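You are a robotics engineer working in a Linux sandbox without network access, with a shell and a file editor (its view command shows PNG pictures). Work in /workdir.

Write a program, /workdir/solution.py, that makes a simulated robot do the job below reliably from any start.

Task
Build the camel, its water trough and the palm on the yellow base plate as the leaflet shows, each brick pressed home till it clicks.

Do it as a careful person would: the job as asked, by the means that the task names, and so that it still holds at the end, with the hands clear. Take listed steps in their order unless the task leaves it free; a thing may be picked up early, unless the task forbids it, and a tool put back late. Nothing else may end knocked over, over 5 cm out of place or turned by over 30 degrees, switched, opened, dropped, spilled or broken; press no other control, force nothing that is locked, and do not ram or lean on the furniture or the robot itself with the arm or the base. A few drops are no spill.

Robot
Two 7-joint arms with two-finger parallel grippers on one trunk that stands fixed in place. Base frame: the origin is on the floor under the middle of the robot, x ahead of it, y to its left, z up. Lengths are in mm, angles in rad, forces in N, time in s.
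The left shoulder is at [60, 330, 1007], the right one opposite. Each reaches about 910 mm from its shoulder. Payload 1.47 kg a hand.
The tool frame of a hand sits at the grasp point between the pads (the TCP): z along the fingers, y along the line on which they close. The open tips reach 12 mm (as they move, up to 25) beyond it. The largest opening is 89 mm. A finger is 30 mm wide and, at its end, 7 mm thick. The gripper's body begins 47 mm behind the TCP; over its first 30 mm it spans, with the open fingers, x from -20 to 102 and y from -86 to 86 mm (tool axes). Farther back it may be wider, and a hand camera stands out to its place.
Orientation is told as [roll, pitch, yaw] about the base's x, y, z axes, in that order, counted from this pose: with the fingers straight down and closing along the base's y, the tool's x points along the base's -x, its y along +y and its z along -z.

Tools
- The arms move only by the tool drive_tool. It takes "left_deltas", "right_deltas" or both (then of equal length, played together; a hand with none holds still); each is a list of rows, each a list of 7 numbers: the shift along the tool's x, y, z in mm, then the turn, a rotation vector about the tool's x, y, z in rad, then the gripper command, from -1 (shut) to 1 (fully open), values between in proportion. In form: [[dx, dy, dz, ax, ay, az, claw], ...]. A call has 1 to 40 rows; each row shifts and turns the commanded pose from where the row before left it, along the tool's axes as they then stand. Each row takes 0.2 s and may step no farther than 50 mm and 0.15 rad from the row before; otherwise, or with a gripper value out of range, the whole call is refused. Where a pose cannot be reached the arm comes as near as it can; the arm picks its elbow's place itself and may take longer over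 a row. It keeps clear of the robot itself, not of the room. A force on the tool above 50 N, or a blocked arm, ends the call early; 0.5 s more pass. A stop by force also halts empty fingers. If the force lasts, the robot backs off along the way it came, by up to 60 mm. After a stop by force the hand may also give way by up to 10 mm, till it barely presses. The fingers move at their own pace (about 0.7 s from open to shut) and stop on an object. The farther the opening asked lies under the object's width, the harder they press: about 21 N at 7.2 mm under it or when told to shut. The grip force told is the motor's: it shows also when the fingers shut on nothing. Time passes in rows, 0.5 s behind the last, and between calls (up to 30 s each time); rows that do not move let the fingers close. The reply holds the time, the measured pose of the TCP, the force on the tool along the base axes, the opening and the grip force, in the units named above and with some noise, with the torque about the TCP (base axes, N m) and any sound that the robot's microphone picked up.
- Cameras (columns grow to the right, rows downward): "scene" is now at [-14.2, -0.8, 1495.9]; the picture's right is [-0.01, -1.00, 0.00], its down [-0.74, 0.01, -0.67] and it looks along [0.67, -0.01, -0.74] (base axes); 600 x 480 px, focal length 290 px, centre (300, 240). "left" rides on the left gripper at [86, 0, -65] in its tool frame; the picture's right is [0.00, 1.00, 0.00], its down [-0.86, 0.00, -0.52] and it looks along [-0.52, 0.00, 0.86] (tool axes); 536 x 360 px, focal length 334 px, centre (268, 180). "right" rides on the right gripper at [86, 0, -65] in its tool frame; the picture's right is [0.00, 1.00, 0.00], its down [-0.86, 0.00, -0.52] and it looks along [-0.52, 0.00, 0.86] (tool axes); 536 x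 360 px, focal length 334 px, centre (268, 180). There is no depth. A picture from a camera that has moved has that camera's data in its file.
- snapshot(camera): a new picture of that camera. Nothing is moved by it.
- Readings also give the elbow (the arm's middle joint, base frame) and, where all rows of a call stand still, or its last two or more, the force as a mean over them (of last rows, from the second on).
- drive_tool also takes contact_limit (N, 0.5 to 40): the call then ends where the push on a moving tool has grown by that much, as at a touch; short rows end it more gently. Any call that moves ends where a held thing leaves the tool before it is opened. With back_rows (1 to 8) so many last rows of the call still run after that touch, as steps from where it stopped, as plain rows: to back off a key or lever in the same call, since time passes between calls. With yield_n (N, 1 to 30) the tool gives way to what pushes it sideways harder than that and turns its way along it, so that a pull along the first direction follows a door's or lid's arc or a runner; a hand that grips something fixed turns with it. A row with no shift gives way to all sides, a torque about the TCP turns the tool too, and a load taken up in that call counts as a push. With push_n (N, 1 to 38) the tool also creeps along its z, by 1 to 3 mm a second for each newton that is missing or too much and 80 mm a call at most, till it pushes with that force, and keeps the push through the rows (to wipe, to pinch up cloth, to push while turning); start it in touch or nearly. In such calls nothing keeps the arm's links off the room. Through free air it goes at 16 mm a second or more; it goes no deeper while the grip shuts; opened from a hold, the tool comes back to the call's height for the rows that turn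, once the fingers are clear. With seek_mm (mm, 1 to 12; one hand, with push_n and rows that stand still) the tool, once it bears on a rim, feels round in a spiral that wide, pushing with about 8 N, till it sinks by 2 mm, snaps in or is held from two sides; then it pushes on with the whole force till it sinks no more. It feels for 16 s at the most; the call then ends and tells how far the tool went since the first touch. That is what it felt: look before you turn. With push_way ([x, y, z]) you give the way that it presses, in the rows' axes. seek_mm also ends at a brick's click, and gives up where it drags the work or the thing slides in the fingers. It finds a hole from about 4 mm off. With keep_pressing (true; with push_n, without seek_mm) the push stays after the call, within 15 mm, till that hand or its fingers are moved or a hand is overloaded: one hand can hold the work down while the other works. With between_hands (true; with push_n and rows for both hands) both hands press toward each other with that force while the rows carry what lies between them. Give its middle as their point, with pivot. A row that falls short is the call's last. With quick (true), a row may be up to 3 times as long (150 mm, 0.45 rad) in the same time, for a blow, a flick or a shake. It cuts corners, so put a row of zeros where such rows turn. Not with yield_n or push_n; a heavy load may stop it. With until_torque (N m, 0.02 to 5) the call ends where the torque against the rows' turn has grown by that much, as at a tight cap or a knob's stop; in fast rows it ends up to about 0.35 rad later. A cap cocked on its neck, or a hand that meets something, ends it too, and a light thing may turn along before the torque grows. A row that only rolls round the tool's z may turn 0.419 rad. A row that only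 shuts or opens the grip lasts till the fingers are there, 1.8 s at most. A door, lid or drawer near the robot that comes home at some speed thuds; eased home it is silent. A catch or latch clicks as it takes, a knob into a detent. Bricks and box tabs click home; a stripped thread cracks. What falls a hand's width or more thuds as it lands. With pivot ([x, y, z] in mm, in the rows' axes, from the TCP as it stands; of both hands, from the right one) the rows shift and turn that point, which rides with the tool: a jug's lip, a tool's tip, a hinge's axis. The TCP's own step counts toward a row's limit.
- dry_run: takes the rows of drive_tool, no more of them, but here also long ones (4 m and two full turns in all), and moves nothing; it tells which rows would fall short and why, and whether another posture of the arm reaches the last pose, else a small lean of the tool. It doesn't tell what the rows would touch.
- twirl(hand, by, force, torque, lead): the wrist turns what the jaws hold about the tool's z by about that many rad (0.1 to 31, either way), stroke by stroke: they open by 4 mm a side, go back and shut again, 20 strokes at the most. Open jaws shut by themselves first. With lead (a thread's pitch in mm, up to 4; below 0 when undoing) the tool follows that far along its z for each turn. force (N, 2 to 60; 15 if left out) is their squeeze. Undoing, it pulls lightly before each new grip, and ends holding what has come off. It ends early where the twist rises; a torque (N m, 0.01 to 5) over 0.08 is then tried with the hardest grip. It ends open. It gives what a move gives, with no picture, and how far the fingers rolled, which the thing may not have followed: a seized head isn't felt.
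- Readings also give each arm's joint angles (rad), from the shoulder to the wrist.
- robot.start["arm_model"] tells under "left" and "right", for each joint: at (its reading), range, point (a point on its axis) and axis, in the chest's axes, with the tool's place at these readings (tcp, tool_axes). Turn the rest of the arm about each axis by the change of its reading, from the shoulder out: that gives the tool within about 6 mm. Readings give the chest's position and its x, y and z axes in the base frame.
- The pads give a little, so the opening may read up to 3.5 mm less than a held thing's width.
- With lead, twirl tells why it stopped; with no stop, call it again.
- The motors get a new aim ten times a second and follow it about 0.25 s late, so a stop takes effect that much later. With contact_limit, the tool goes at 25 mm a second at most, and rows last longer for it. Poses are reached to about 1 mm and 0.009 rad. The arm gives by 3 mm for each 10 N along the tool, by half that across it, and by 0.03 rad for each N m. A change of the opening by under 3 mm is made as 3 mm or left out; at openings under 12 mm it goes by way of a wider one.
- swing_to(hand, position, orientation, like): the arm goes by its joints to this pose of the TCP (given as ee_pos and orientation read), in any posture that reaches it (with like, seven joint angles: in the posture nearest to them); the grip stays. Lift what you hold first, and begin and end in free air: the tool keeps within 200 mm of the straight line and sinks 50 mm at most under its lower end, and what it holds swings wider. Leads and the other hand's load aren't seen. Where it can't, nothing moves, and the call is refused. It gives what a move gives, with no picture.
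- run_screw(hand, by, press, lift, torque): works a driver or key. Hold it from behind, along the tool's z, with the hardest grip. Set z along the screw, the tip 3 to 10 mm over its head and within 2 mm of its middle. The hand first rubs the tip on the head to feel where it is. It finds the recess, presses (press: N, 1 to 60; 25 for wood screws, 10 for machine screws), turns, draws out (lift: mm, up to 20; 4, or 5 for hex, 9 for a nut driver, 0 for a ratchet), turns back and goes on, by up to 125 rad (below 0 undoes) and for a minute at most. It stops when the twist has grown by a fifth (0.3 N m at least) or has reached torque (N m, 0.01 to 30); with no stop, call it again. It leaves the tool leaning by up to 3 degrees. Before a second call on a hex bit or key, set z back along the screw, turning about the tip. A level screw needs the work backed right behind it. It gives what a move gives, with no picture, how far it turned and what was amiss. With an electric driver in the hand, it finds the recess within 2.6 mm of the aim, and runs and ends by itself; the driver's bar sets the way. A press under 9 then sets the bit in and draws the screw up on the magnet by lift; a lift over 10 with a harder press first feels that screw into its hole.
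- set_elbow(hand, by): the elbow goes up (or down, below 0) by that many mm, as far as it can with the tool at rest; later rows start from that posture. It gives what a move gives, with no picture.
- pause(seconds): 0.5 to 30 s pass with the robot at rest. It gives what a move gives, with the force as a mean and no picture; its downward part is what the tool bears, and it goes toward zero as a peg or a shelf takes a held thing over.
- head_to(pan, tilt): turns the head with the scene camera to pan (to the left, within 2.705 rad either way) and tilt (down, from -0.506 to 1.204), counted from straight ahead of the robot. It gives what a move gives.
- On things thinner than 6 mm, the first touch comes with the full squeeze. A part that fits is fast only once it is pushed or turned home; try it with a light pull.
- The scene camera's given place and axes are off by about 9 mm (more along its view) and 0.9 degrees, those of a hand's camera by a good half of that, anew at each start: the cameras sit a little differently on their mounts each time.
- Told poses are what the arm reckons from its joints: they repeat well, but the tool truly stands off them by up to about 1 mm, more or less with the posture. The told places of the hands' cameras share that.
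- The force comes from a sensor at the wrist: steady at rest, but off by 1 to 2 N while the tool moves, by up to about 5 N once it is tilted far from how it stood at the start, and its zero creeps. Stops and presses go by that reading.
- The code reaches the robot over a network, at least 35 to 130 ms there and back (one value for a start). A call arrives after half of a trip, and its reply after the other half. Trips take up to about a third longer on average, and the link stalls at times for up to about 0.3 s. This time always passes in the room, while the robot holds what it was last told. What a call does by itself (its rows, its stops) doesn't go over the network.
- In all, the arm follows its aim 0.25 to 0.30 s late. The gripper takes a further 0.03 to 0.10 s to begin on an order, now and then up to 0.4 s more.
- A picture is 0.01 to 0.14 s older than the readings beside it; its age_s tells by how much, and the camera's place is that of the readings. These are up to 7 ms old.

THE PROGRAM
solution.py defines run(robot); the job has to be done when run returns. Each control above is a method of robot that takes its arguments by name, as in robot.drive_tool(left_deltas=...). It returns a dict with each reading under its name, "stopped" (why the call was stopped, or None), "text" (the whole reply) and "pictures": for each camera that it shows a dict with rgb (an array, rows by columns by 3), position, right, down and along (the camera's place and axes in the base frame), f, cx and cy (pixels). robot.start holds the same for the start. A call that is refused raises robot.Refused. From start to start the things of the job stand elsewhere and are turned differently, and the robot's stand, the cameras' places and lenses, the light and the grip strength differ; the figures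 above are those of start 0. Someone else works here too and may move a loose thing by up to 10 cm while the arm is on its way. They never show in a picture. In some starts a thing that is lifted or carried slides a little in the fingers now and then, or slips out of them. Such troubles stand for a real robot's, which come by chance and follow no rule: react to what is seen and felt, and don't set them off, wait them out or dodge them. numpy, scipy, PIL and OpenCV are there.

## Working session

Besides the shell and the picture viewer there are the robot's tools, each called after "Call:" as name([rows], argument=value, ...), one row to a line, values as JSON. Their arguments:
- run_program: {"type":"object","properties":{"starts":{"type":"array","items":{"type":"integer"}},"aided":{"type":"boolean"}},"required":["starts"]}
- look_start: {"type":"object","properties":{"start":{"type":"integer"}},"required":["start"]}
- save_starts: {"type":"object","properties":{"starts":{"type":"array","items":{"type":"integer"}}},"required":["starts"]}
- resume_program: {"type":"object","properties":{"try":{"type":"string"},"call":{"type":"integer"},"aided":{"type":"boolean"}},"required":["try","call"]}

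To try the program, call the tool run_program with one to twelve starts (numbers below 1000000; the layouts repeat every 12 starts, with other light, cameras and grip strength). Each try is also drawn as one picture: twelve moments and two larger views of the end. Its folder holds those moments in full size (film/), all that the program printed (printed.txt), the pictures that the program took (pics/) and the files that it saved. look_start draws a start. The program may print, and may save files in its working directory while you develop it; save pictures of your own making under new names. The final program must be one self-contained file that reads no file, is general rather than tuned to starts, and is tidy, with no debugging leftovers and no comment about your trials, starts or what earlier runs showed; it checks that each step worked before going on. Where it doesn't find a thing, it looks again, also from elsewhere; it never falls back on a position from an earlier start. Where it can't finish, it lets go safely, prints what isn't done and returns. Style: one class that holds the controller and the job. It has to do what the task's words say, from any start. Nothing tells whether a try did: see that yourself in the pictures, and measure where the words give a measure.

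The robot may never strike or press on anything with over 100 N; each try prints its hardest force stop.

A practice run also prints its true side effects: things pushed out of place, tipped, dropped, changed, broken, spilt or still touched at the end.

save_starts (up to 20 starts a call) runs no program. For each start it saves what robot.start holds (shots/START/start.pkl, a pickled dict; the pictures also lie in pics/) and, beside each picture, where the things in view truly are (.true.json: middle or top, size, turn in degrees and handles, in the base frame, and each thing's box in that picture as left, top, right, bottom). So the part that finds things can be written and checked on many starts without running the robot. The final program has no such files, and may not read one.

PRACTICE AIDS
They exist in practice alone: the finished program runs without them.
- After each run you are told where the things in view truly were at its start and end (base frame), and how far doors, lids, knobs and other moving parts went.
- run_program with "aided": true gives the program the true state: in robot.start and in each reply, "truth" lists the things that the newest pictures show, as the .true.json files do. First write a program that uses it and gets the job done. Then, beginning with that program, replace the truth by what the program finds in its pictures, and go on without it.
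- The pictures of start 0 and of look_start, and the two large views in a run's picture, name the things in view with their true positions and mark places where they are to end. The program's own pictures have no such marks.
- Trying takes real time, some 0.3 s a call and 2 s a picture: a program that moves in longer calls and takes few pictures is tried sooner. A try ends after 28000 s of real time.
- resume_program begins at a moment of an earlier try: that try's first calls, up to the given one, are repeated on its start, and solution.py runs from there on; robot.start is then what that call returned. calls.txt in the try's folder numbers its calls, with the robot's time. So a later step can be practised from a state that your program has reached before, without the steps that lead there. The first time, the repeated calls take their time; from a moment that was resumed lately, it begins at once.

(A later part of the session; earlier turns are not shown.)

Call:
run_program(starts=[0,1,2,3,4,5,6,7,8,9,10,11], aided=true)

```text
start 0: the program ran to its end; ended at 72 s after 34 calls; force stops 0; side effects: none; picture: runs/008_start0/film.png
truly, at the start (base frame, mm): yellow base plate middle [703.0, -20.0, 745.0], turned -113.0 degrees; brown two-by-two brick middle [598.0, -106.0, 752.0], turned 91.0 degrees; brown two-by-two brick middle [632.0, -339.0, 752.0], turned -82.0 degrees; blue two-by-two brick middle [586.0, -197.0, 752.0], turned -76.0 degrees; orange two-by-two brick middle [758.0, 145.0, 752.0], turned -107.0 degrees; orange two-by-two brick middle [660.0, -197.0, 752.0], turned 97.0 degrees; orange two-by-eight brick middle [648.0, 274.0, 752.0], turned -97.0 degrees; orange two-by-two sloped brick middle [800.0, -174.0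, 752.0], turned -70.0 degrees; red two-by-two brick middle [579.0, 357.0, 752.0], turned 107.0 degrees; orange two-by-two sloped brick middle [557.0, 294.0, 752.0], turned 94.0 degrees; orange two-by-two brick middle [690.0, -311.0, 752.0], turned -87.0 degrees; white two-by-two brick middle [637.0, -399.0, 752.0], turned -102.0 degrees; orange two-by-two brick middle [681.0, 467.0, 752.0], turned -113.0 degrees; orange two-by-three sloped brick middle [645.0, -463.0, 752.0], turned -108.0 degrees; brown two-by-two brick middle [724.0, 312.0, 752.0], turned 78.0 degrees; brown two-by-two brick middle [546.0, -322.0, 752.0], turned -83.0 degrees
truly, at the end (base frame, mm): yellow base plate middle [703.0, -20.0, 745.0], turned -113.0 degrees; brown two-by-two brick middle [598.0, -106.0, 752.0], turned 91.0 degrees; brown two-by-two brick middle [632.0, -339.0, 752.0], turned -82.0 degrees; blue two-by-two brick middle [586.0, -197.0, 752.0], turned -76.0 degrees; orange two-by-two brick middle [758.0, 145.0, 752.0], turned -107.0 degrees; orange two-by-two brick middle [660.0, -197.0, 752.0], turned 97.0 degrees; orange two-by-eight brick middle [648.0, 274.0, 752.0], turned -97.0 degrees; orange two-by-two sloped brick middle [800.0, -174.0, 752.0], turned -70.0 degrees; red two-by-two brick middle [579.0, 357.0, 752.0], turned 107.0 degrees; orange two-by-two sloped brick middle [557.0, 294.0, 752.0], turned 94.0 degrees; orange two-by-two brick middle [690.0, -311.0, 752.0], turned -87.0 degrees; white two-by-two brick middle [637.0, -399.0, 752.0], turned -102.0 degrees; orange two-by-two brick middle [681.0, 467.0, 752.0], turned -113.0 degrees; orange two-by-three sloped brick middle [645.0, -463.0, 752.0], turned -108.0 degrees; brown two-by-two brick middle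 [724.0, 312.0, 752.0], turned 78.0 degrees; brown two-by-two brick middle [546.0, -322.0, 752.0], turned -83.0 degrees
113.15] (np.float64(0.7995825974797335), 1892)
cal [ 3.649  0.141  3.795 -0.001 -0.006 -0.005  0.914  0.607 -0.002] 0.18988869677089262
plate [ 703.2   -21.08  740.      0.      0.   -113.13] {'name': 'yellow base plate', 'centre': [703.0, -20.0, 745.0], 'size': [224.0, 64.0, 11.0], 'yaw': -113.0, 'tilt': 0, 'foot_top_z': [740.0, 751.0]}
err 1.94 right t 41.9 [451.2, -541.4, 979.4] [-0.007, -0.003, 1.578] F [-0.1, 0.0, 0.0] w 88.7 q [0.283, -0.129, -0.749, 2.108, -0.091, 1.124, 1.14]  [[1.92, -4.887]]
err 1.39 left t 44.1 [679.4, 432.9, 974.4] [-0.004, 0.002, -1.572] F [-0.3, -0.1, 0.5] w 88.7 q [-0.042, 0.571, -0.182, 1.243, 0.098, 1.339, 1.351]  [[4.712, -1.92]]
err 0.81 left t 46.2 [660.0, 214.1, 975.8] [-0.002, -0.001, -1.574] F [0.1, -0.2, -0.2] w 88.7 q [0.269, 0.494, -0.106, 1.353, 0.054, 1.299, 1.726]  [[5.061, -1.396]]
err 0.24 left t 54.5 [559.9, 20.2, 975.1] [-0.007, -0.211, -0.002] F [-0.8, 0.0, 0.2] w 88.7 q [0.07, 0.305, 0.595, 1.737, -0.344, 0.997, -2.351]  [[0.698, -5.585]]
err 0.70 left t 56.4 [655.0, 5.9, 834.7] [0.004, -0.004, 0.288] F [0.0, -0.1, 0.2] w 88.7 q [0.241, 0.922, 0.447, 1.121, -0.386, 1.178, -2.176]  [[1.047, -5.585]]
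  calfit [ 700.    -15.98  735.83   -0.19   -0.07 -112.58] (np.float64(0.8430188199291119), 1970)
err 0.43 left t 60.3 [655.2, 5.6, 835.0] [0.004, -0.002, 1.859] F [0.0, 0.1, 0.0] w 88.7 q [0.393, 0.887, 0.18, 1.119, -0.15, 1.154, -0.714]  [[2.618, -4.189]]
  calfit [ 698.41  -22.65  736.34    0.1    -0.03 -112.65] (np.float64(0.8256282465512221), 1284)
err 0.55 left t 64.2 [655.1, 5.6, 835.4] [0.005, 0.003, -2.857] F [-0.2, -0.1, 0.1] w 88.7 q [0.555, 0.869, -0.094, 1.141, 0.08, 1.129, 0.745]  [[4.189, -2.618]]
  calfit [ 705.22  -24.2   736.75   -0.04    0.04 -112.64] (np.float64(0.865377841247124), 1368)
err 0.41 left t 67.9 [655.2, 5.3, 835.3] [0.0, 0.002, -1.285] F [-0.2, -0.2, -0.2] w 88.7 q [0.71, 0.908, -0.363, 1.117, 0.307, 1.168, 2.213]  [[5.76, -0.873]]
  calfit [ 706.52  -17.51  736.22   -0.29    0.1  -112.65] (np.float64(0.8194663591075749), 1946)
cal [-4.499  2.616 -2.532 -0.002 -0.001 -0.    -0.646 -0.995  0.009] 0.12759026705450893
plate [ 702.54  -20.09  740.      0.      0.   -112.64] {'name': 'yellow base plate', 'centre': [703.0, -20.0, 745.0], 'size': [224.0, 64.0, 11.0], 'yaw': -113.0, 'tilt': 0, 'foot_top_z': [740.0, 751.0]}
err 1.15 left t 72.0 [449.2, 540.8, 979.8] [-0.005, -0.003, -1.569] F [0.1, -0.3, -0.2] w 88.7 q [0.4, -0.141, -0.855, 2.103, -0.117, 1.141, 1.171]  [[4.887, -1.92]]

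start 1: the program ran to its end; ended at 76 s after 34 calls; force stops 0; side effects: none; picture: runs/008_start1/film.png
truly, at the start (base frame, mm): yellow base plate middle [729.0, 21.0, 745.0], turned -96.0 degrees; brown two-by-two brick middle [617.0, -134.0, 752.0], turned 58.0 degrees; brown two-by-two brick middle [782.0, -197.0, 752.0], turned -60.0 degrees; blue two-by-two brick middle [599.0, -214.0, 752.0], turned -72.0 degrees; orange two-by-two brick middle [727.0, 248.0, 752.0], turned -92.0 degrees; orange two-by-two brick middle [804.0, -287.0, 752.0], turned 79.0 degrees; orange two-by-eight brick middle [639.0, 312.0, 752.0], turned -93.0 degrees; orange two-by-two sloped brick middle [700.0, -156.0, 752.0], turned -95.0 degrees; red two-by-two brick middle [545.0, 345.0, 752.0], turned 99.0 degrees; orange two-by-two sloped brick middle [573.0, 232.0, 752.0], turned 103.0 degrees; orange two-by-two brick middle [643.0, -277.0, 752.0], turned -96.0 degrees; white two-by-two brick middle [639.0, -346.0, 752.0], turned -58.0 degrees; orange two-by-two brick middle [639.0, 463.0, 752.0], turned -71.0 degrees; orange two-by-three sloped brick middle [666.0, -460.0, 752.0], turned -77.0 degrees; brown two-by-two brick middle [777.0, 302.0, 752.0], turned 89.0 degrees; brown two-by-two brick middle [545.0, -361.0, 752.0], turned -89.0 degrees
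truly, at the end (base frame, mm): yellow base plate middle [729.0, 21.0, 745.0], turned -96.0 degrees; brown two-by-two brick middle [617.0, -134.0, 752.0], turned 58.0 degrees; brown two-by-two brick middle [782.0, -197.0, 752.0], turned -60.0 degrees; blue two-by-two brick middle [599.0, -214.0, 752.0], turned -72.0 degrees; orange two-by-two brick middle [727.0, 248.0, 752.0], turned -92.0 degrees; orange two-by-two brick middle [804.0, -287.0, 752.0], turned 79.0 degrees; orange two-by-eight brick middle [639.0, 312.0, 752.0], turned -93.0 degrees; orange two-by-two sloped brick middle [700.0, -156.0, 752.0], turned -95.0 degrees; red two-by-two brick middle [545.0, 345.0, 752.0], turned 99.0 degrees; orange two-by-two sloped brick middle [573.0, 232.0, 752.0], turned 103.0 degrees; orange two-by-two brick middle [643.0, -277.0, 752.0], turned -96.0 degrees; white two-by-two brick middle [639.0, -346.0, 752.0], turned -58.0 degrees; orange two-by-two brick middle [639.0, 463.0, 752.0], turned -71.0 degrees; orange two-by-three sloped brick middle [666.0, -460.0, 752.0], turned -77.0 degrees; brown two-by-two brick middle [777.0, 302.0, 752.0], turned 89.0 degrees; brown two-by-two brick middle [545.0, -361.0, 752.0], turned -89.0 degrees
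5.585]]
  calfit [731.41  19.23 742.16  -0.42   0.09 -96.37] (np.float64(0.8417277615115957), 1979)
cal [ 2.477 -0.551  2.127  0.002 -0.003 -0.002  0.961  0.836 -0.007] 0.15564919314551232
plate [729.73  19.96 740.     0.     0.   -96.4 ] {'name': 'yellow base plate', 'centre': [729.0, 21.0, 745.0], 'size': [224.0, 64.0, 11.0], 'yaw': -96.0, 'tilt': 0, 'foot_top_z': [740.0, 751.0]}
err 2.42 right t 46.5 [448.5, -540.0, 978.1] [-0.005, 0.0, 1.568] F [-0.1, 0.5, 0.3] w 88.9 q [0.058, -0.119, -0.532, 2.122, -0.065, 1.117, 1.131]  [[1.92, -4.189]]
err 2.66 left t 48.7 [678.4, 432.4, 976.4] [0.004, -0.007, -1.578] F [0.7, 0.4, 0.0] w 88.9 q [-0.084, 0.559, -0.12, 1.251, 0.073, 1.333, 1.36]  [[4.712, -1.745]]
err 1.50 left t 50.6 [660.9, 213.9, 973.8] [0.003, 0.002, -1.567] F [0.1, 0.0, 0.2] w 88.9 q [0.23, 0.492, -0.052, 1.358, 0.024, 1.288, 1.752]  [[5.061, -1.396]]
err 0.57 left t 58.7 [560.1, 20.4, 975.4] [0.002, -0.207, -0.004] F [0.3, 0.3, -0.3] w 88.9 q [0.024, 0.325, 0.653, 1.724, -0.375, 1.018, -2.332]  [[1.047, -5.585]]
err 1.15 left t 60.8 [678.8, 42.7, 835.4] [0.0, 0.002, 0.349] F [0.4, 0.2, 0.3] w 88.9 q [0.175, 0.951, 0.469, 1.072, -0.403, 1.204, -2.18]  [[1.047, -5.585]]
  calfit [731.03  21.19 736.57  -0.27  -0.27 -97.02] (np.float64(0.826893455856622), 1971)
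err 0.67 left t 64.4 [680.1, 43.4, 834.5] [0.002, 0.002, 1.922] F [0.5, 0.2, -0.1] w 88.9 q [0.319, 0.911, 0.201, 1.079, -0.169, 1.168, -0.71]  [[2.618, -4.014]]
  calfit [727.98  21.38 736.77   0.34  -0.18 -97.04] (np.float64(0.812786457554592), 1256)
err 0.52 left t 68.1 [680.3, 42.9, 834.9] [-0.005, 0.002, -2.789] F [0.1, 0.4, 0.0] w 88.9 q [0.478, 0.908, -0.077, 1.073, 0.059, 1.166, 0.761]  [[4.189, -2.443]]
  calfit [727.6   18.2  737.16   0.38   0.25 -97.01] (np.float64(0.8160514216995287), 1503)
err 0.71 left t 71.8 [680.5, 42.9, 835.1] [-0.004, -0.003, -1.22] F [0.4, 0.5, -0.1] w 88.9 q [0.621, 0.93, -0.337, 1.07, 0.297, 1.185, 2.22]  [[5.76, -0.873]]
  calfit [730.55  17.98 736.64  -0.49   0.26 -97.05] (np.float64(0.8226993816491357), 1994)
cal [-0.879 -1.144 -3.871 -0.005  0.001  0.002  0.363 -0.421 -0.012] 0.12209105051041876
plate [729.27  19.64 740.     0.     0.   -97.09] {'name': 'yellow base plate', 'centre': [729.0, 21.0, 745.0], 'size': [224.0, 64.0, 11.0], 'yaw': -96.0, 'tilt': 0, 'foot_top_z': [740.0, 751.0]}
err 2.29 left t 75.5 [448.0, 539.8, 978.9] [0.004, -0.002, -1.567] F [0.3, 0.3, 0.0] w 88.9 q [0.258, -0.138, -0.723, 2.119, -0.096, 1.127, 1.155]  [[4.887, -1.92]]

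start 2: the program ran to its end; ended at 77 s after 34 calls; force stops 0; side effects: none; picture: runs/008_start2/film.png
truly, at the start (base frame, mm): yellow base plate middle [717.0, -10.0, 745.0], turned -122.0 degrees; brown two-by-two brick middle [651.0, -199.0, 752.0], turned 73.0 degrees; brown two-by-two brick middle [716.0, -377.0, 752.0], turned -67.0 degrees; blue two-by-two brick middle [570.0, -95.0, 752.0], turned -126.0 degrees; orange two-by-two brick middle [718.0, 232.0, 752.0], turned -76.0 degrees; orange two-by-two brick middle [736.0, -288.0, 752.0], turned 82.0 degrees; orange two-by-eight brick middle [773.0, 227.0, 752.0], turned -88.0 degrees; orange two-by-two sloped brick middle [732.0, -217.0, 752.0], turned -73.0 degrees; red two-by-two brick middle [590.0, 353.0, 752.0], turned 94.0 degrees; orange two-by-two sloped brick middle [658.0, 229.0, 752.0], turned 95.0 degrees; orange two-by-two brick middle [551.0, -208.0, 752.0], turned -70.0 degrees; white two-by-two brick middle [667.0, -307.0, 752.0], turned -90.0 degrees; orange two-by-two brick middle [643.0, 360.0, 752.0], turned -105.0 degrees; orange two-by-three sloped brick middle [572.0, -452.0, 752.0], turned -104.0 degrees; brown two-by-two brick middle [666.0, 289.0, 752.0], turned 86.0 degrees; brown two-by-two brick middle [588.0, -365.0, 752.0], turned -104.0 degrees
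truly, at the end (base frame, mm): yellow base plate middle [717.0, -10.0, 745.0], turned -122.0 degrees; brown two-by-two brick middle [651.0, -199.0, 752.0], turned 73.0 degrees; brown two-by-two brick middle [716.0, -377.0, 752.0], turned -67.0 degrees; blue two-by-two brick middle [570.0, -95.0, 752.0], turned -126.0 degrees; orange two-by-two brick middle [718.0, 232.0, 752.0], turned -76.0 degrees; orange two-by-two brick middle [736.0, -288.0, 752.0], turned 82.0 degrees; orange two-by-eight brick middle [773.0, 227.0, 752.0], turned -88.0 degrees; orange two-by-two sloped brick middle [732.0, -217.0, 752.0], turned -73.0 degrees; red two-by-two brick middle [590.0, 353.0, 752.0], turned 94.0 degrees; orange two-by-two sloped brick middle [658.0, 229.0, 752.0], turned 95.0 degrees; orange two-by-two brick middle [551.0, -208.0, 752.0], turned -70.0 degrees; white two-by-two brick middle [667.0, -307.0, 752.0], turned -90.0 degrees; orange two-by-two brick middle [643.0, 360.0, 752.0], turned -105.0 degrees; orange two-by-three sloped brick middle [572.0, -452.0, 752.0], turned -104.0 degrees; brown two-by-two brick middle [666.0, 289.0, 752.0], turned 86.0 degrees; brown two-by-two brick middle [588.0, -365.0, 752.0], turned -104.0 degrees
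-121.87] (np.float64(0.8270240764598481), 1880)
cal [-3.168  0.719 -4.494  0.007 -0.009 -0.005 -1.13   0.041  0.001] 0.15856471170217262
plate [ 717.63   -9.06  740.      0.      0.   -121.92] {'name': 'yellow base plate', 'centre': [717.0, -10.0, 745.0], 'size': [224.0, 64.0, 11.0], 'yaw': -122.0, 'tilt': 0, 'foot_top_z': [740.0, 751.0]}
err 2.76 right t 45.7 [452.5, -541.0, 980.6] [-0.003, 0.0, 1.571] F [0.5, 0.3, 0.2] w 88.8 q [0.084, -0.105, -0.559, 2.101, -0.059, 1.127, 1.126]  [[1.92, -4.189]]
err 1.34 left t 47.8 [681.2, 434.6, 975.0] [0.003, 0.005, -1.569] F [0.0, 0.2, 0.0] w 88.8 q [0.22, 0.639, -0.595, 1.227, 0.344, 1.372, 1.225]  [[4.538, -1.92]]
err 1.54 left t 50.6 [660.6, 215.1, 975.9] [0.004, -0.003, -1.567] F [0.1, 0.3, -0.1] w 88.8 q [0.565, 0.539, -0.529, 1.353, 0.276, 1.318, 1.606]  [[4.887, -1.571]]
err 0.62 left t 58.7 [559.5, 19.7, 975.2] [-0.002, -0.208, -0.002] F [-0.1, 0.0, -0.1] w 88.8 q [0.478, 0.265, 0.129, 1.737, -0.178, 0.977, -2.456]  [[0.698, -6.109]]
err 1.15 left t 61.2 [668.2, 16.3, 834.0] [0.003, -0.004, 0.307] F [0.1, 0.0, -0.3] w 88.8 q [0.426, 0.909, 0.091, 1.072, -0.082, 1.164, -2.32]  [[0.873, -5.76]]
  calfit [ 717.92   -9.32  743.53   -0.22   -0.54 -121.91] (np.float64(0.8530095981049808), 1931)
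err 0.75 left t 64.8 [668.8, 16.4, 835.7] [0.007, 0.002, 1.878] F [0.0, 0.1, -0.3] w 88.8 q [0.583, 0.923, -0.197, 1.052, 0.178, 1.185, -0.867]  [[2.443, -4.189]]
  calfit [ 715.89  -10.56  744.35    0.55   -0.42 -121.96] (np.float64(0.8491630968520237), 1344)
err 0.82 left t 68.5 [668.2, 16.6, 834.6] [-0.002, 0.002, -2.828] F [0.0, 0.3, -0.3] w 88.8 q [0.714, 0.953, -0.435, 1.059, 0.374, 1.201, 0.627]  [[4.014, -2.618]]
  calfit [ 716.92  -12.38  744.01    0.03    0.23 -121.99] (np.float64(0.8679155304650297), 1275)
err 0.72 left t 72.3 [669.0, 15.6, 834.6] [-0.002, -0.002, -1.26] F [0.0, 0.0, -0.1] w 88.8 q [0.827, 1.021, -0.675, 1.037, 0.599, 1.26, 2.105]  [[5.585, -1.047]]
  calfit [ 719.01  -11.64  743.44   -0.46    0.1  -121.91] (np.float64(0.8262814558662938), 1920)
cal [-1.589 -4.25   2.741 -0.008  0.001  0.     1.696  0.833  0.   ] 0.17663656310111508
plate [ 717.44  -10.94  740.      0.      0.   -121.91] {'name': 'yellow base plate', 'centre': [717.0, -10.0, 745.0], 'size': [224.0, 64.0, 11.0], 'yaw': -122.0, 'tilt': 0, 'foot_top_z': [740.0, 751.0]}
err 1.70 left t 77.2 [450.8, 539.9, 981.5] [0.0, 0.002, -1.571] F [0.3, -0.2, -0.2] w 88.8 q [0.878, -0.349, -1.243, 2.091, -0.358, 1.189, 1.365]  [[5.061, -1.745]]

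start 3: the program ran to its end; ended at 75 s after 34 calls; force stops 0; side effects: none; picture: runs/008_start3/film.png
truly, at the start (base frame, mm): yellow base plate middle [678.0, -28.0, 745.0], turned -100.0 degrees; brown two-by-two brick middle [655.0, -213.0, 752.0], turned 96.0 degrees; brown two-by-two brick middle [639.0, -329.0, 752.0], turned -82.0 degrees; blue two-by-two brick middle [551.0, -176.0, 752.0], turned -88.0 degrees; orange two-by-two brick middle [764.0, 157.0, 752.0], turned -65.0 degrees; orange two-by-two brick middle [722.0, -275.0, 752.0], turned 83.0 degrees; orange two-by-eight brick middle [777.0, 316.0, 752.0], turned -79.0 degrees; orange two-by-two sloped brick middle [781.0, -230.0, 752.0], turned -124.0 degrees; red two-by-two brick middle [701.0, 413.0, 752.0], turned 125.0 degrees; orange two-by-two sloped brick middle [566.0, 285.0, 752.0], turned 101.0 degrees; orange two-by-two brick middle [635.0, -273.0, 752.0], turned -76.0 degrees; white two-by-two brick middle [646.0, -414.0, 752.0], turned -119.0 degrees; orange two-by-two brick middle [647.0, 363.0, 752.0], turned -93.0 degrees; orange two-by-three sloped brick middle [587.0, -410.0, 752.0], turned -97.0 degrees; brown two-by-two brick middle [673.0, 266.0, 752.0], turned 54.0 degrees; brown two-by-two brick middle [555.0, -350.0, 752.0], turned -73.0 degrees
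truly, at the end (base frame, mm): yellow base plate middle [678.0, -28.0, 745.0], turned -100.0 degrees; brown two-by-two brick middle [655.0, -213.0, 752.0], turned 96.0 degrees; brown two-by-two brick middle [639.0, -329.0, 752.0], turned -82.0 degrees; blue two-by-two brick middle [551.0, -176.0, 752.0], turned -88.0 degrees; orange two-by-two brick middle [764.0, 157.0, 752.0], turned -65.0 degrees; orange two-by-two brick middle [722.0, -275.0, 752.0], turned 83.0 degrees; orange two-by-eight brick middle [777.0, 316.0, 752.0], turned -79.0 degrees; orange two-by-two sloped brick middle [781.0, -230.0, 752.0], turned -124.0 degrees; red two-by-two brick middle [701.0, 413.0, 752.0], turned 125.0 degrees; orange two-by-two sloped brick middle [566.0, 285.0, 752.0], turned 101.0 degrees; orange two-by-two brick middle [635.0, -273.0, 752.0], turned -76.0 degrees; white two-by-two brick middle [646.0, -414.0, 752.0], turned -119.0 degrees; orange two-by-two brick middle [647.0, 363.0, 752.0], turned -93.0 degrees; orange two-by-three sloped brick middle [587.0, -410.0, 752.0], turned -97.0 degrees; brown two-by-two brick middle [673.0, 266.0, 752.0], turned 54.0 degrees; brown two-by-two brick middle [555.0, -350.0, 752.0], turned -73.0 degrees
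35.39  746.     -0.15   -0.15 -100.59] (np.float64(0.8339749255818827), 1939)
cal [ 0.451  2.709  8.549  0.     0.001 -0.001  1.069 -1.127 -0.01 ] 0.12358022101644134
plate [ 676.7   -28.86  740.      0.      0.   -100.56] {'name': 'yellow base plate', 'centre': [678.0, -28.0, 745.0], 'size': [224.0, 64.0, 11.0], 'yaw': -100.0, 'tilt': 0, 'foot_top_z': [740.0, 751.0]}
err 2.57 right t 45.5 [452.1, -541.3, 979.3] [0.0, 0.0, 1.572] F [-0.1, -0.1, 0.1] w 88.7 q [0.916, -0.368, -1.274, 2.089, -0.379, 1.19, 1.377]  [[1.92, -5.061]]
err 1.14 left t 47.6 [680.2, 432.9, 974.8] [0.002, 0.002, -1.578] F [-0.1, 0.1, 0.1] w 88.7 q [0.36, 0.71, -0.841, 1.223, 0.513, 1.417, 1.134]  [[4.538, -2.094]]
err 0.72 left t 49.8 [660.0, 213.6, 975.6] [0.001, -0.005, -1.567] F [-0.1, 0.0, 0.0] w 88.7 q [0.761, 0.632, -0.84, 1.34, 0.469, 1.368, 1.503]  [[4.887, -1.745]]
err 0.71 left t 57.9 [560.4, 19.7, 974.5] [0.002, -0.208, -0.003] F [-0.3, 0.2, 0.0] w 88.7 q [0.731, 0.269, -0.155, 1.735, -0.089, 0.97, -2.517]  [[0.524, -6.109]]
err 0.92 left t 59.9 [628.3, -0.9, 835.1] [-0.002, 0.0, 0.255] F [-0.1, 0.2, 0.0] w 88.7 q [0.602, 0.784, -0.11, 1.288, 0.089, 1.072, -2.405]  [[0.698, -5.76]]
  calfit [677.46 -31.98 739.29  -1.5    0.34 -99.79] (np.float64(0.25742210433062684), 1880)
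err 0.61 left t 63.5 [629.3, -0.6, 835.0] [0.004, 0.0, 1.831] F [-0.3, 0.2, 0.1] w 88.7 q [0.796, 0.833, -0.415, 1.267, 0.342, 1.114, -0.958]  [[2.269, -4.189]]
  calfit [ 680.32  -31.25  742.32   -0.23   -0.45 -100.25] (np.float64(0.3499738466422147), 1183)
err 1.13 left t 67.3 [630.1, -1.6, 835.5] [0.002, 0.004, -2.88] F [0.1, 0.1, 0.3] w 88.7 q [0.946, 0.901, -0.667, 1.258, 0.555, 1.161, 0.513]  [[3.84, -2.618]]
  calfit [ 682.59  -24.49  748.71   -0.73    2.63 -101.22] (np.float64(0.6652759531805498), 1373)
err 1.36 left t 71.0 [627.9, -0.9, 834.6] [0.001, 0.002, -1.314] F [0.1, 0.2, 0.0] w 88.7 q [1.073, 1.005, -0.92, 1.248, 0.784, 1.25, 1.984]  [[5.411, -1.047]]
  calfit [ 678.39  -26.57  740.89    3.8    -1.28 -101.49] (np.float64(0.3894690010011021), 1986)
cal [-0.075 -1.386  3.836 -0.014  0.01  -0.008 -1.52   3.106  0.01 ] 1.9558099546213314
plate [680.04 -27.93 740.     0.     0.   -99.98] {'name': 'yellow base plate', 'centre': [678.0, -28.0, 745.0], 'size': [224.0, 64.0, 11.0], 'yaw': -100.0, 'tilt': 0, 'foot_top_z': [740.0, 751.0]}
err 2.60 left t 75.4 [450.5, 540.5, 982.5] [0.002, 0.002, -1.567] F [0.3, -0.1, 0.0] w 88.7 q [1.45, 0.237, -2.025, 2.098, 0.232, 1.157, 0.894]  [[4.014, -2.793]]

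start 4: the program ran to its end; ended at 78 s after 34 calls; force stops 0; side effects: none; picture: runs/008_start4/film.png
truly, at the start (base frame, mm): yellow base plate middle [717.0, -37.0, 745.0], turned -102.0 degrees; brown two-by-two brick middle [584.0, -99.0, 752.0], turned 63.0 degrees; brown two-by-two brick middle [636.0, -316.0, 752.0], turned -92.0 degrees; blue two-by-two brick middle [642.0, -190.0, 752.0], turned -107.0 degrees; orange two-by-two brick middle [708.0, 238.0, 752.0], turned -103.0 degrees; orange two-by-two brick middle [791.0, -266.0, 752.0], turned 63.0 degrees; orange two-by-eight brick middle [640.0, 232.0, 752.0], turned -93.0 degrees; orange two-by-two sloped brick middle [835.0, -85.0, 752.0], turned -116.0 degrees; red two-by-two brick middle [588.0, 337.0, 752.0], turned 90.0 degrees; orange two-by-two sloped brick middle [589.0, 265.0, 752.0], turned 95.0 degrees; orange two-by-two brick middle [677.0, -256.0, 752.0], turned -91.0 degrees; white two-by-two brick middle [609.0, -401.0, 752.0], turned -74.0 degrees; orange two-by-two brick middle [657.0, 387.0, 752.0], turned -103.0 degrees; orange two-by-three sloped brick middle [544.0, -413.0, 752.0], turned -88.0 degrees; brown two-by-two brick middle [784.0, 256.0, 752.0], turned 119.0 degrees; brown two-by-two brick middle [584.0, -336.0, 752.0], turned -76.0 degrees
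truly, at the end (base frame, mm): yellow base plate middle [717.0, -37.0, 745.0], turned -102.0 degrees; brown two-by-two brick middle [584.0, -99.0, 752.0], turned 63.0 degrees; brown two-by-two brick middle [636.0, -316.0, 752.0], turned -92.0 degrees; blue two-by-two brick middle [642.0, -190.0, 752.0], turned -107.0 degrees; orange two-by-two brick middle [708.0, 238.0, 752.0], turned -103.0 degrees; orange two-by-two brick middle [791.0, -266.0, 752.0], turned 63.0 degrees; orange two-by-eight brick middle [640.0, 232.0, 752.0], turned -93.0 degrees; orange two-by-two sloped brick middle [835.0, -85.0, 752.0], turned -116.0 degrees; red two-by-two brick middle [588.0, 337.0, 752.0], turned 90.0 degrees; orange two-by-two sloped brick middle [589.0, 265.0, 752.0], turned 95.0 degrees; orange two-by-two brick middle [677.0, -256.0, 752.0], turned -91.0 degrees; white two-by-two brick middle [609.0, -401.0, 752.0], turned -74.0 degrees; orange two-by-two brick middle [657.0, 387.0, 752.0], turned -103.0 degrees; orange two-by-three sloped brick middle [544.0, -413.0, 752.0], turned -88.0 degrees; brown two-by-two brick middle [784.0, 256.0, 752.0], turned 119.0 degrees; brown two-by-two brick middle [584.0, -336.0, 752.0], turned -76.0 degrees
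   -0.22 -101.58] (np.float64(0.8475404723158676), 1972)
cal [-2.142  1.645 -3.886 -0.001  0.002  0.001 -0.281  0.459  0.007] 0.15367740368567515
plate [ 717.51  -36.82  740.      0.      0.   -101.62] {'name': 'yellow base plate', 'centre': [717.0, -37.0, 745.0], 'size': [224.0, 64.0, 11.0], 'yaw': -102.0, 'tilt': 0, 'foot_top_z': [740.0, 751.0]}
err 1.42 right t 46.8 [449.9, -540.9, 981.1] [0.002, -0.002, 1.573] F [0.1, 0.2, -0.3] w 88.8 q [0.187, -0.12, -0.654, 2.103, -0.08, 1.136, 1.138]  [[1.92, -4.887]]
err 1.41 left t 49.0 [681.4, 434.1, 974.9] [0.0, 0.002, -1.573] F [0.1, 0.1, 0.4] w 88.8 q [0.22, 0.644, -0.599, 1.22, 0.349, 1.379, 1.22]  [[4.538, -1.92]]
err 1.78 left t 51.8 [659.9, 215.1, 973.6] [0.002, 0.001, -1.569] F [0.2, -0.1, 0.0] w 88.8 q [0.572, 0.543, -0.536, 1.358, 0.274, 1.314, 1.606]  [[4.887, -1.571]]
err 1.17 left t 60.7 [560.6, 19.0, 975.1] [0.0, -0.21, 0.004] F [0.1, 0.0, 0.2] w 88.8 q [0.433, 0.271, 0.183, 1.731, -0.202, 0.981, -2.435]  [[0.698, -6.109]]
err 0.94 left t 62.7 [669.9, -10.7, 835.5] [-0.002, 0.004, 0.272] F [-0.2, -0.2, 0.6] w 88.8 q [0.461, 0.993, 0.099, 0.92, -0.084, 1.232, -2.328]  [[0.873, -5.76]]
  calfit [ 712.64  -36.48  744.76   -0.19    0.34 -101.87] (np.float64(0.8532169829425729), 1891)
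err 1.04 left t 66.3 [668.6, -9.5, 835.2] [-0.005, -0.002, 1.852] F [0.1, 0.0, 0.2] w 88.8 q [0.579, 0.981, -0.14, 0.948, 0.117, 1.218, -0.827]  [[2.443, -4.189]]
  calfit [ 716.87  -42.1   744.42   -0.35   -0.02 -101.82] (np.float64(0.8509660362644155), 1176)
err 0.52 left t 70.2 [669.4, -9.7, 835.4] [-0.002, -0.002, -2.866] F [0.2, 0.0, 0.1] w 88.8 q [0.698, 1.023, -0.396, 0.915, 0.353, 1.262, 0.648]  [[4.014, -2.443]]
  calfit [ 722.17  -38.12  745.53    0.09   -0.46 -101.91] (np.float64(0.875325826803081), 1352)
err 0.94 left t 73.9 [670.2, -10.0, 834.4] [-0.002, 0.002, -1.297] F [0.0, 0.1, 0.1] w 88.8 q [0.799, 1.084, -0.646, 0.895, 0.581, 1.311, 2.136]  [[5.585, -1.047]]
  calfit [ 718.25  -32.72  745.79    0.34    0.07 -101.92] (np.float64(0.8411777304630632), 1978)
cal [-0.777  1.534  6.65   0.003 -0.007 -0.004  0.552  0.075 -0.005] 0.15388107441826013
plate [ 717.47  -37.38  740.      0.      0.   -101.9 ] {'name': 'yellow base plate', 'centre': [717.0, -37.0, 745.0], 'size': [224.0, 64.0, 11.0], 'yaw': -102.0, 'tilt': 0, 'foot_top_z': [740.0, 751.0]}
err 3.34 left t 78.3 [447.4, 540.1, 977.9] [0.005, -0.007, -1.567] F [0.2, -0.1, 0.2] w 88.8 q [0.833, -0.337, -1.215, 2.11, -0.333, 1.171, 1.346]  [[5.061, -1.92]]

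start 5: the program ran to its end; ended at 73 s after 34 calls; force stops 0; side effects: none; picture: runs/008_start5/film.png
truly, at the start (base frame, mm): yellow base plate middle [684.0, 22.0, 745.0], turned -55.0 degrees; brown two-by-two brick middle [717.0, -146.0, 752.0], turned 80.0 degrees; brown two-by-two brick middle [641.0, -211.0, 752.0], turned -69.0 degrees; blue two-by-two brick middle [577.0, -125.0, 752.0], turned -93.0 degrees; orange two-by-two brick middle [719.0, 259.0, 752.0], turned -79.0 degrees; orange two-by-two brick middle [742.0, -272.0, 752.0], turned 97.0 degrees; orange two-by-eight brick middle [653.0, 233.0, 752.0], turned -96.0 degrees; orange two-by-two sloped brick middle [697.0, -216.0, 752.0], turned -83.0 degrees; red two-by-two brick middle [601.0, 340.0, 752.0], turned 83.0 degrees; orange two-by-two sloped brick middle [596.0, 271.0, 752.0], turned 77.0 degrees; orange two-by-two brick middle [651.0, -279.0, 752.0], turned -101.0 degrees; white two-by-two brick middle [702.0, -436.0, 752.0], turned -107.0 degrees; orange two-by-two brick middle [647.0, 444.0, 752.0], turned -101.0 degrees; orange two-by-three sloped brick middle [584.0, -399.0, 752.0], turned -69.0 degrees; brown two-by-two brick middle [783.0, 222.0, 752.0], turned 71.0 degrees; brown two-by-two brick middle [641.0, -334.0, 752.0], turned -71.0 degrees
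truly, at the end (base frame, mm): yellow base plate middle [684.0, 22.0, 745.0], turned -55.0 degrees; brown two-by-two brick middle [717.0, -146.0, 752.0], turned 80.0 degrees; brown two-by-two brick middle [641.0, -211.0, 752.0], turned -69.0 degrees; blue two-by-two brick middle [577.0, -125.0, 752.0], turned -93.0 degrees; orange two-by-two brick middle [719.0, 259.0, 752.0], turned -79.0 degrees; orange two-by-two brick middle [742.0, -272.0, 752.0], turned 97.0 degrees; orange two-by-eight brick middle [653.0, 233.0, 752.0], turned -96.0 degrees; orange two-by-two sloped brick middle [697.0, -216.0, 752.0], turned -83.0 degrees; red two-by-two brick middle [601.0, 340.0, 752.0], turned 83.0 degrees; orange two-by-two sloped brick middle [596.0, 271.0, 752.0], turned 77.0 degrees; orange two-by-two brick middle [651.0, -279.0, 752.0], turned -101.0 degrees; white two-by-two brick middle [702.0, -436.0, 752.0], turned -107.0 degrees; orange two-by-two brick middle [647.0, 444.0, 752.0], turned -101.0 degrees; orange two-by-three sloped brick middle [584.0, -399.0, 752.0], turned -69.0 degrees; brown two-by-two brick middle [783.0, 222.0, 752.0], turned 71.0 degrees; brown two-by-two brick middle [641.0, -334.0, 752.0], turned -71.0 degrees
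5.31  17.08 746.16  -0.04  -0.12 -54.88] (np.float64(0.8264847835590631), 1878)
cal [ 2.112 -0.383  7.361 -0.002  0.002  0.     0.449 -0.518  0.002] 0.1258199526623752
plate [683.83  21.34 740.     0.     0.   -54.86] {'name': 'yellow base plate', 'centre': [684.0, 22.0, 745.0], 'size': [224.0, 64.0, 11.0], 'yaw': -55.0, 'tilt': 0, 'foot_top_z': [740.0, 751.0]}
err 2.10 right t 42.7 [450.9, -540.6, 981.8] [-0.005, 0.0, 1.576] F [0.0, 0.1, -0.3] w 88.8 q [0.068, -0.113, -0.541, 2.105, -0.061, 1.129, 1.121]  [[1.92, -4.189]]
err 0.42 left t 44.9 [680.1, 434.4, 974.9] [-0.002, 0.004, -1.574] F [0.3, -0.2, 0.1] w 88.8 q [-0.578, 0.649, 0.641, 1.225, -0.38, 1.386, 1.6]  [[4.887, -1.571]]
err 1.00 left t 47.0 [659.4, 213.3, 975.4] [0.0, -0.004, -1.567] F [0.0, -0.2, 0.2] w 88.8 q [-0.316, 0.593, 0.728, 1.344, -0.389, 1.347, 1.986]  [[5.411, -1.222]]
err 0.42 left t 55.2 [560.1, 20.1, 974.6] [-0.002, -0.211, -0.002] F [-0.4, -0.4, -0.3] w 88.8 q [-0.457, 0.848, 1.503, 1.667, -1.047, 1.368, -1.972]  [[1.047, -5.411]]
err 0.78 left t 57.1 [634.7, 46.3, 834.5] [0.005, -0.003, 0.321] F [-0.4, -0.2, 0.1] w 88.8 q [-0.246, 1.143, 1.229, 1.33, -1.07, 1.375, -1.861]  [[1.222, -5.236]]
  calfit [684.98  19.5  740.75  -0.33  -0.74 -55.1 ] (np.float64(0.8012002994813932), 1683)
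err 1.31 left t 60.8 [635.4, 46.7, 835.1] [0.004, -0.004, 1.902] F [-0.4, -0.1, -0.2] w 88.8 q [-0.188, 1.028, 1.054, 1.337, -0.892, 1.278, -0.344]  [[2.793, -3.665]]
  calfit [685.53  21.82 740.72   0.44  -0.42 -55.08] (np.float64(0.7926540169019389), 1311)
err 0.70 left t 64.7 [634.2, 45.6, 834.4] [0.004, 0.002, -2.819] F [-0.1, -0.1, 0.1] w 88.8 q [-0.098, 0.906, 0.841, 1.37, -0.691, 1.164, 1.141]  [[4.363, -2.094]]
  calfit [682.78  21.98 739.86   0.35   0.53 -55.19] (np.float64(0.81338518503329), 1564)
err 0.57 left t 68.8 [634.3, 45.4, 834.6] [0.002, -0.004, -1.244] F [-0.3, -0.2, 0.3] w 88.8 q [0.056, 0.801, 0.578, 1.388, -0.459, 1.084, 2.606]  [[5.934, -0.524]]
  calfit [682.63  19.53 739.53  -0.58   0.31 -55.17] (np.float64(0.7913525821829354), 1827)
cal [-0.299 -1.167 -0.17  -0.003  0.01   0.007  0.609 -0.262 -0.005] 0.13157495595887536
plate [683.97  20.69 740.     0.     0.   -55.16] {'name': 'yellow base plate', 'centre': [684.0, 22.0, 745.0], 'size': [224.0, 64.0, 11.0], 'yaw': -55.0, 'tilt': 0, 'foot_top_z': [740.0, 751.0]}
err 1.79 left t 73.0 [449.6, 539.6, 981.7] [0.002, 0.002, -1.567] F [-0.3, -0.2, 0.4] w 88.8 q [-0.857, -0.106, 0.351, 2.11, 0.038, 1.131, 1.049]  [[4.014, -1.92]]

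start 6: the program ran to its end; ended at 79 s after 34 calls; force stops 0; side effects: none; picture: runs/008_start6/film.png
truly, at the start (base frame, mm): yellow base plate middle [682.0, 25.0, 745.0], turned -121.0 degrees; brown two-by-two brick middle [766.0, -192.0, 752.0], turned 99.0 degrees; brown two-by-two brick middle [643.0, -336.0, 752.0], turned -90.0 degrees; blue two-by-two brick middle [639.0, -216.0, 752.0], turned -97.0 degrees; orange two-by-two brick middle [764.0, 198.0, 752.0], turned -92.0 degrees; orange two-by-two brick middle [701.0, -258.0, 752.0], turned 128.0 degrees; orange two-by-eight brick middle [643.0, 226.0, 752.0], turned -82.0 degrees; orange two-by-two sloped brick middle [622.0, -154.0, 752.0], turned -53.0 degrees; red two-by-two brick middle [697.0, 383.0, 752.0], turned 88.0 degrees; orange two-by-two sloped brick middle [635.0, 340.0, 752.0], turned 74.0 degrees; orange two-by-two brick middle [564.0, -211.0, 752.0], turned -77.0 degrees; white two-by-two brick middle [639.0, -397.0, 752.0], turned -78.0 degrees; orange two-by-two brick middle [643.0, 442.0, 752.0], turned -78.0 degrees; orange two-by-three sloped brick middle [554.0, -406.0, 752.0], turned -95.0 degrees; brown two-by-two brick middle [710.0, 296.0, 752.0], turned 103.0 degrees; brown two-by-two brick middle [579.0, -316.0, 752.0], turned -84.0 degrees
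truly, at the end (base frame, mm): yellow base plate middle [682.0, 25.0, 745.0], turned -121.0 degrees; brown two-by-two brick middle [766.0, -192.0, 752.0], turned 99.0 degrees; brown two-by-two brick middle [643.0, -336.0, 752.0], turned -90.0 degrees; blue two-by-two brick middle [639.0, -216.0, 752.0], turned -97.0 degrees; orange two-by-two brick middle [764.0, 198.0, 752.0], turned -92.0 degrees; orange two-by-two brick middle [701.0, -258.0, 752.0], turned 128.0 degrees; orange two-by-eight brick middle [643.0, 226.0, 752.0], turned -82.0 degrees; orange two-by-two sloped brick middle [622.0, -154.0, 752.0], turned -53.0 degrees; red two-by-two brick middle [697.0, 383.0, 752.0], turned 88.0 degrees; orange two-by-two sloped brick middle [635.0, 340.0, 752.0], turned 74.0 degrees; orange two-by-two brick middle [564.0, -211.0, 752.0], turned -77.0 degrees; white two-by-two brick middle [639.0, -397.0, 752.0], turned -78.0 degrees; orange two-by-two brick middle [643.0, 442.0, 752.0], turned -78.0 degrees; orange two-by-three sloped brick middle [554.0, -406.0, 752.0], turned -95.0 degrees; brown two-by-two brick middle [710.0, 296.0, 752.0], turned 103.0 degrees; brown two-by-two brick middle [579.0, -316.0, 752.0], turned -84.0 degrees
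    0.19 -120.74] (np.float64(0.762554542327982), 1822)
cal [-3.002  5.097 -0.011  0.001  0.001  0.    -1.206 -0.399  0.005] 0.12837397081964486
plate [ 682.28   26.24  740.      0.      0.   -120.73] {'name': 'yellow base plate', 'centre': [682.0, 25.0, 745.0], 'size': [224.0, 64.0, 11.0], 'yaw': -121.0, 'tilt': 0, 'foot_top_z': [740.0, 751.0]}
err 2.28 right t 47.4 [448.0, -539.9, 981.1] [0.0, -0.002, 1.569] F [0.0, 0.0, -0.1] w 88.8 q [-0.178, -0.106, -0.307, 2.112, -0.035, 1.131, 1.103]  [[1.92, -4.189]]
err 1.97 left t 50.2 [679.5, 434.2, 976.9] [0.002, 0.002, -1.571] F [-0.2, -0.2, 0.0] w 88.8 q [0.218, 0.632, -0.592, 1.23, 0.34, 1.375, 1.225]  [[4.538, -1.92]]
err 1.17 left t 52.3 [658.9, 213.6, 975.1] [0.002, 0.0, -1.573] F [-0.4, -0.5, -0.1] w 88.8 q [0.567, 0.536, -0.524, 1.36, 0.267, 1.314, 1.607]  [[4.887, -1.571]]
err 1.05 left t 61.4 [560.3, 19.9, 976.0] [-0.004, -0.204, -0.002] F [0.0, 0.1, 0.0] w 88.8 q [0.421, 0.269, 0.192, 1.73, -0.195, 0.983, -2.447]  [[0.698, -6.109]]
err 1.42 left t 63.2 [633.9, 51.3, 834.8] [0.002, 0.0, 0.333] F [-0.3, -0.2, -0.1] w 88.8 q [0.393, 0.709, 0.08, 1.417, -0.061, 1.019, -2.321]  [[0.873, -5.934]]
  calfit [ 685.99   25.56  731.82    0.21    0.18 -120.73] (np.float64(0.8120142914852206), 1973)
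err 1.04 left t 66.9 [632.9, 49.7, 834.2] [0.0, 0.002, 1.903] F [-0.4, -0.1, -0.1] w 88.8 q [0.606, 0.714, -0.206, 1.422, 0.159, 1.019, -0.874]  [[2.443, -4.363]]
  calfit [ 682.5    28.82  732.01   -0.04    0.23 -120.78] (np.float64(0.8103722356024171), 1387)
err 1.54 left t 70.8 [632.5, 50.9, 836.4] [0.002, 0.004, -2.81] F [-0.5, 0.0, -0.1] w 88.8 q [0.81, 0.759, -0.497, 1.419, 0.384, 1.056, 0.571]  [[4.014, -2.793]]
  calfit [ 679.06   25.43  731.35   -0.48    0.03 -120.81] (np.float64(0.8031320275025771), 1327)
err 0.44 left t 74.5 [632.7, 50.0, 835.2] [-0.005, 0.0, -1.239] F [-0.4, 0.0, -0.1] w 88.8 q [0.969, 0.859, -0.757, 1.388, 0.614, 1.14, 2.03]  [[5.585, -1.222]]
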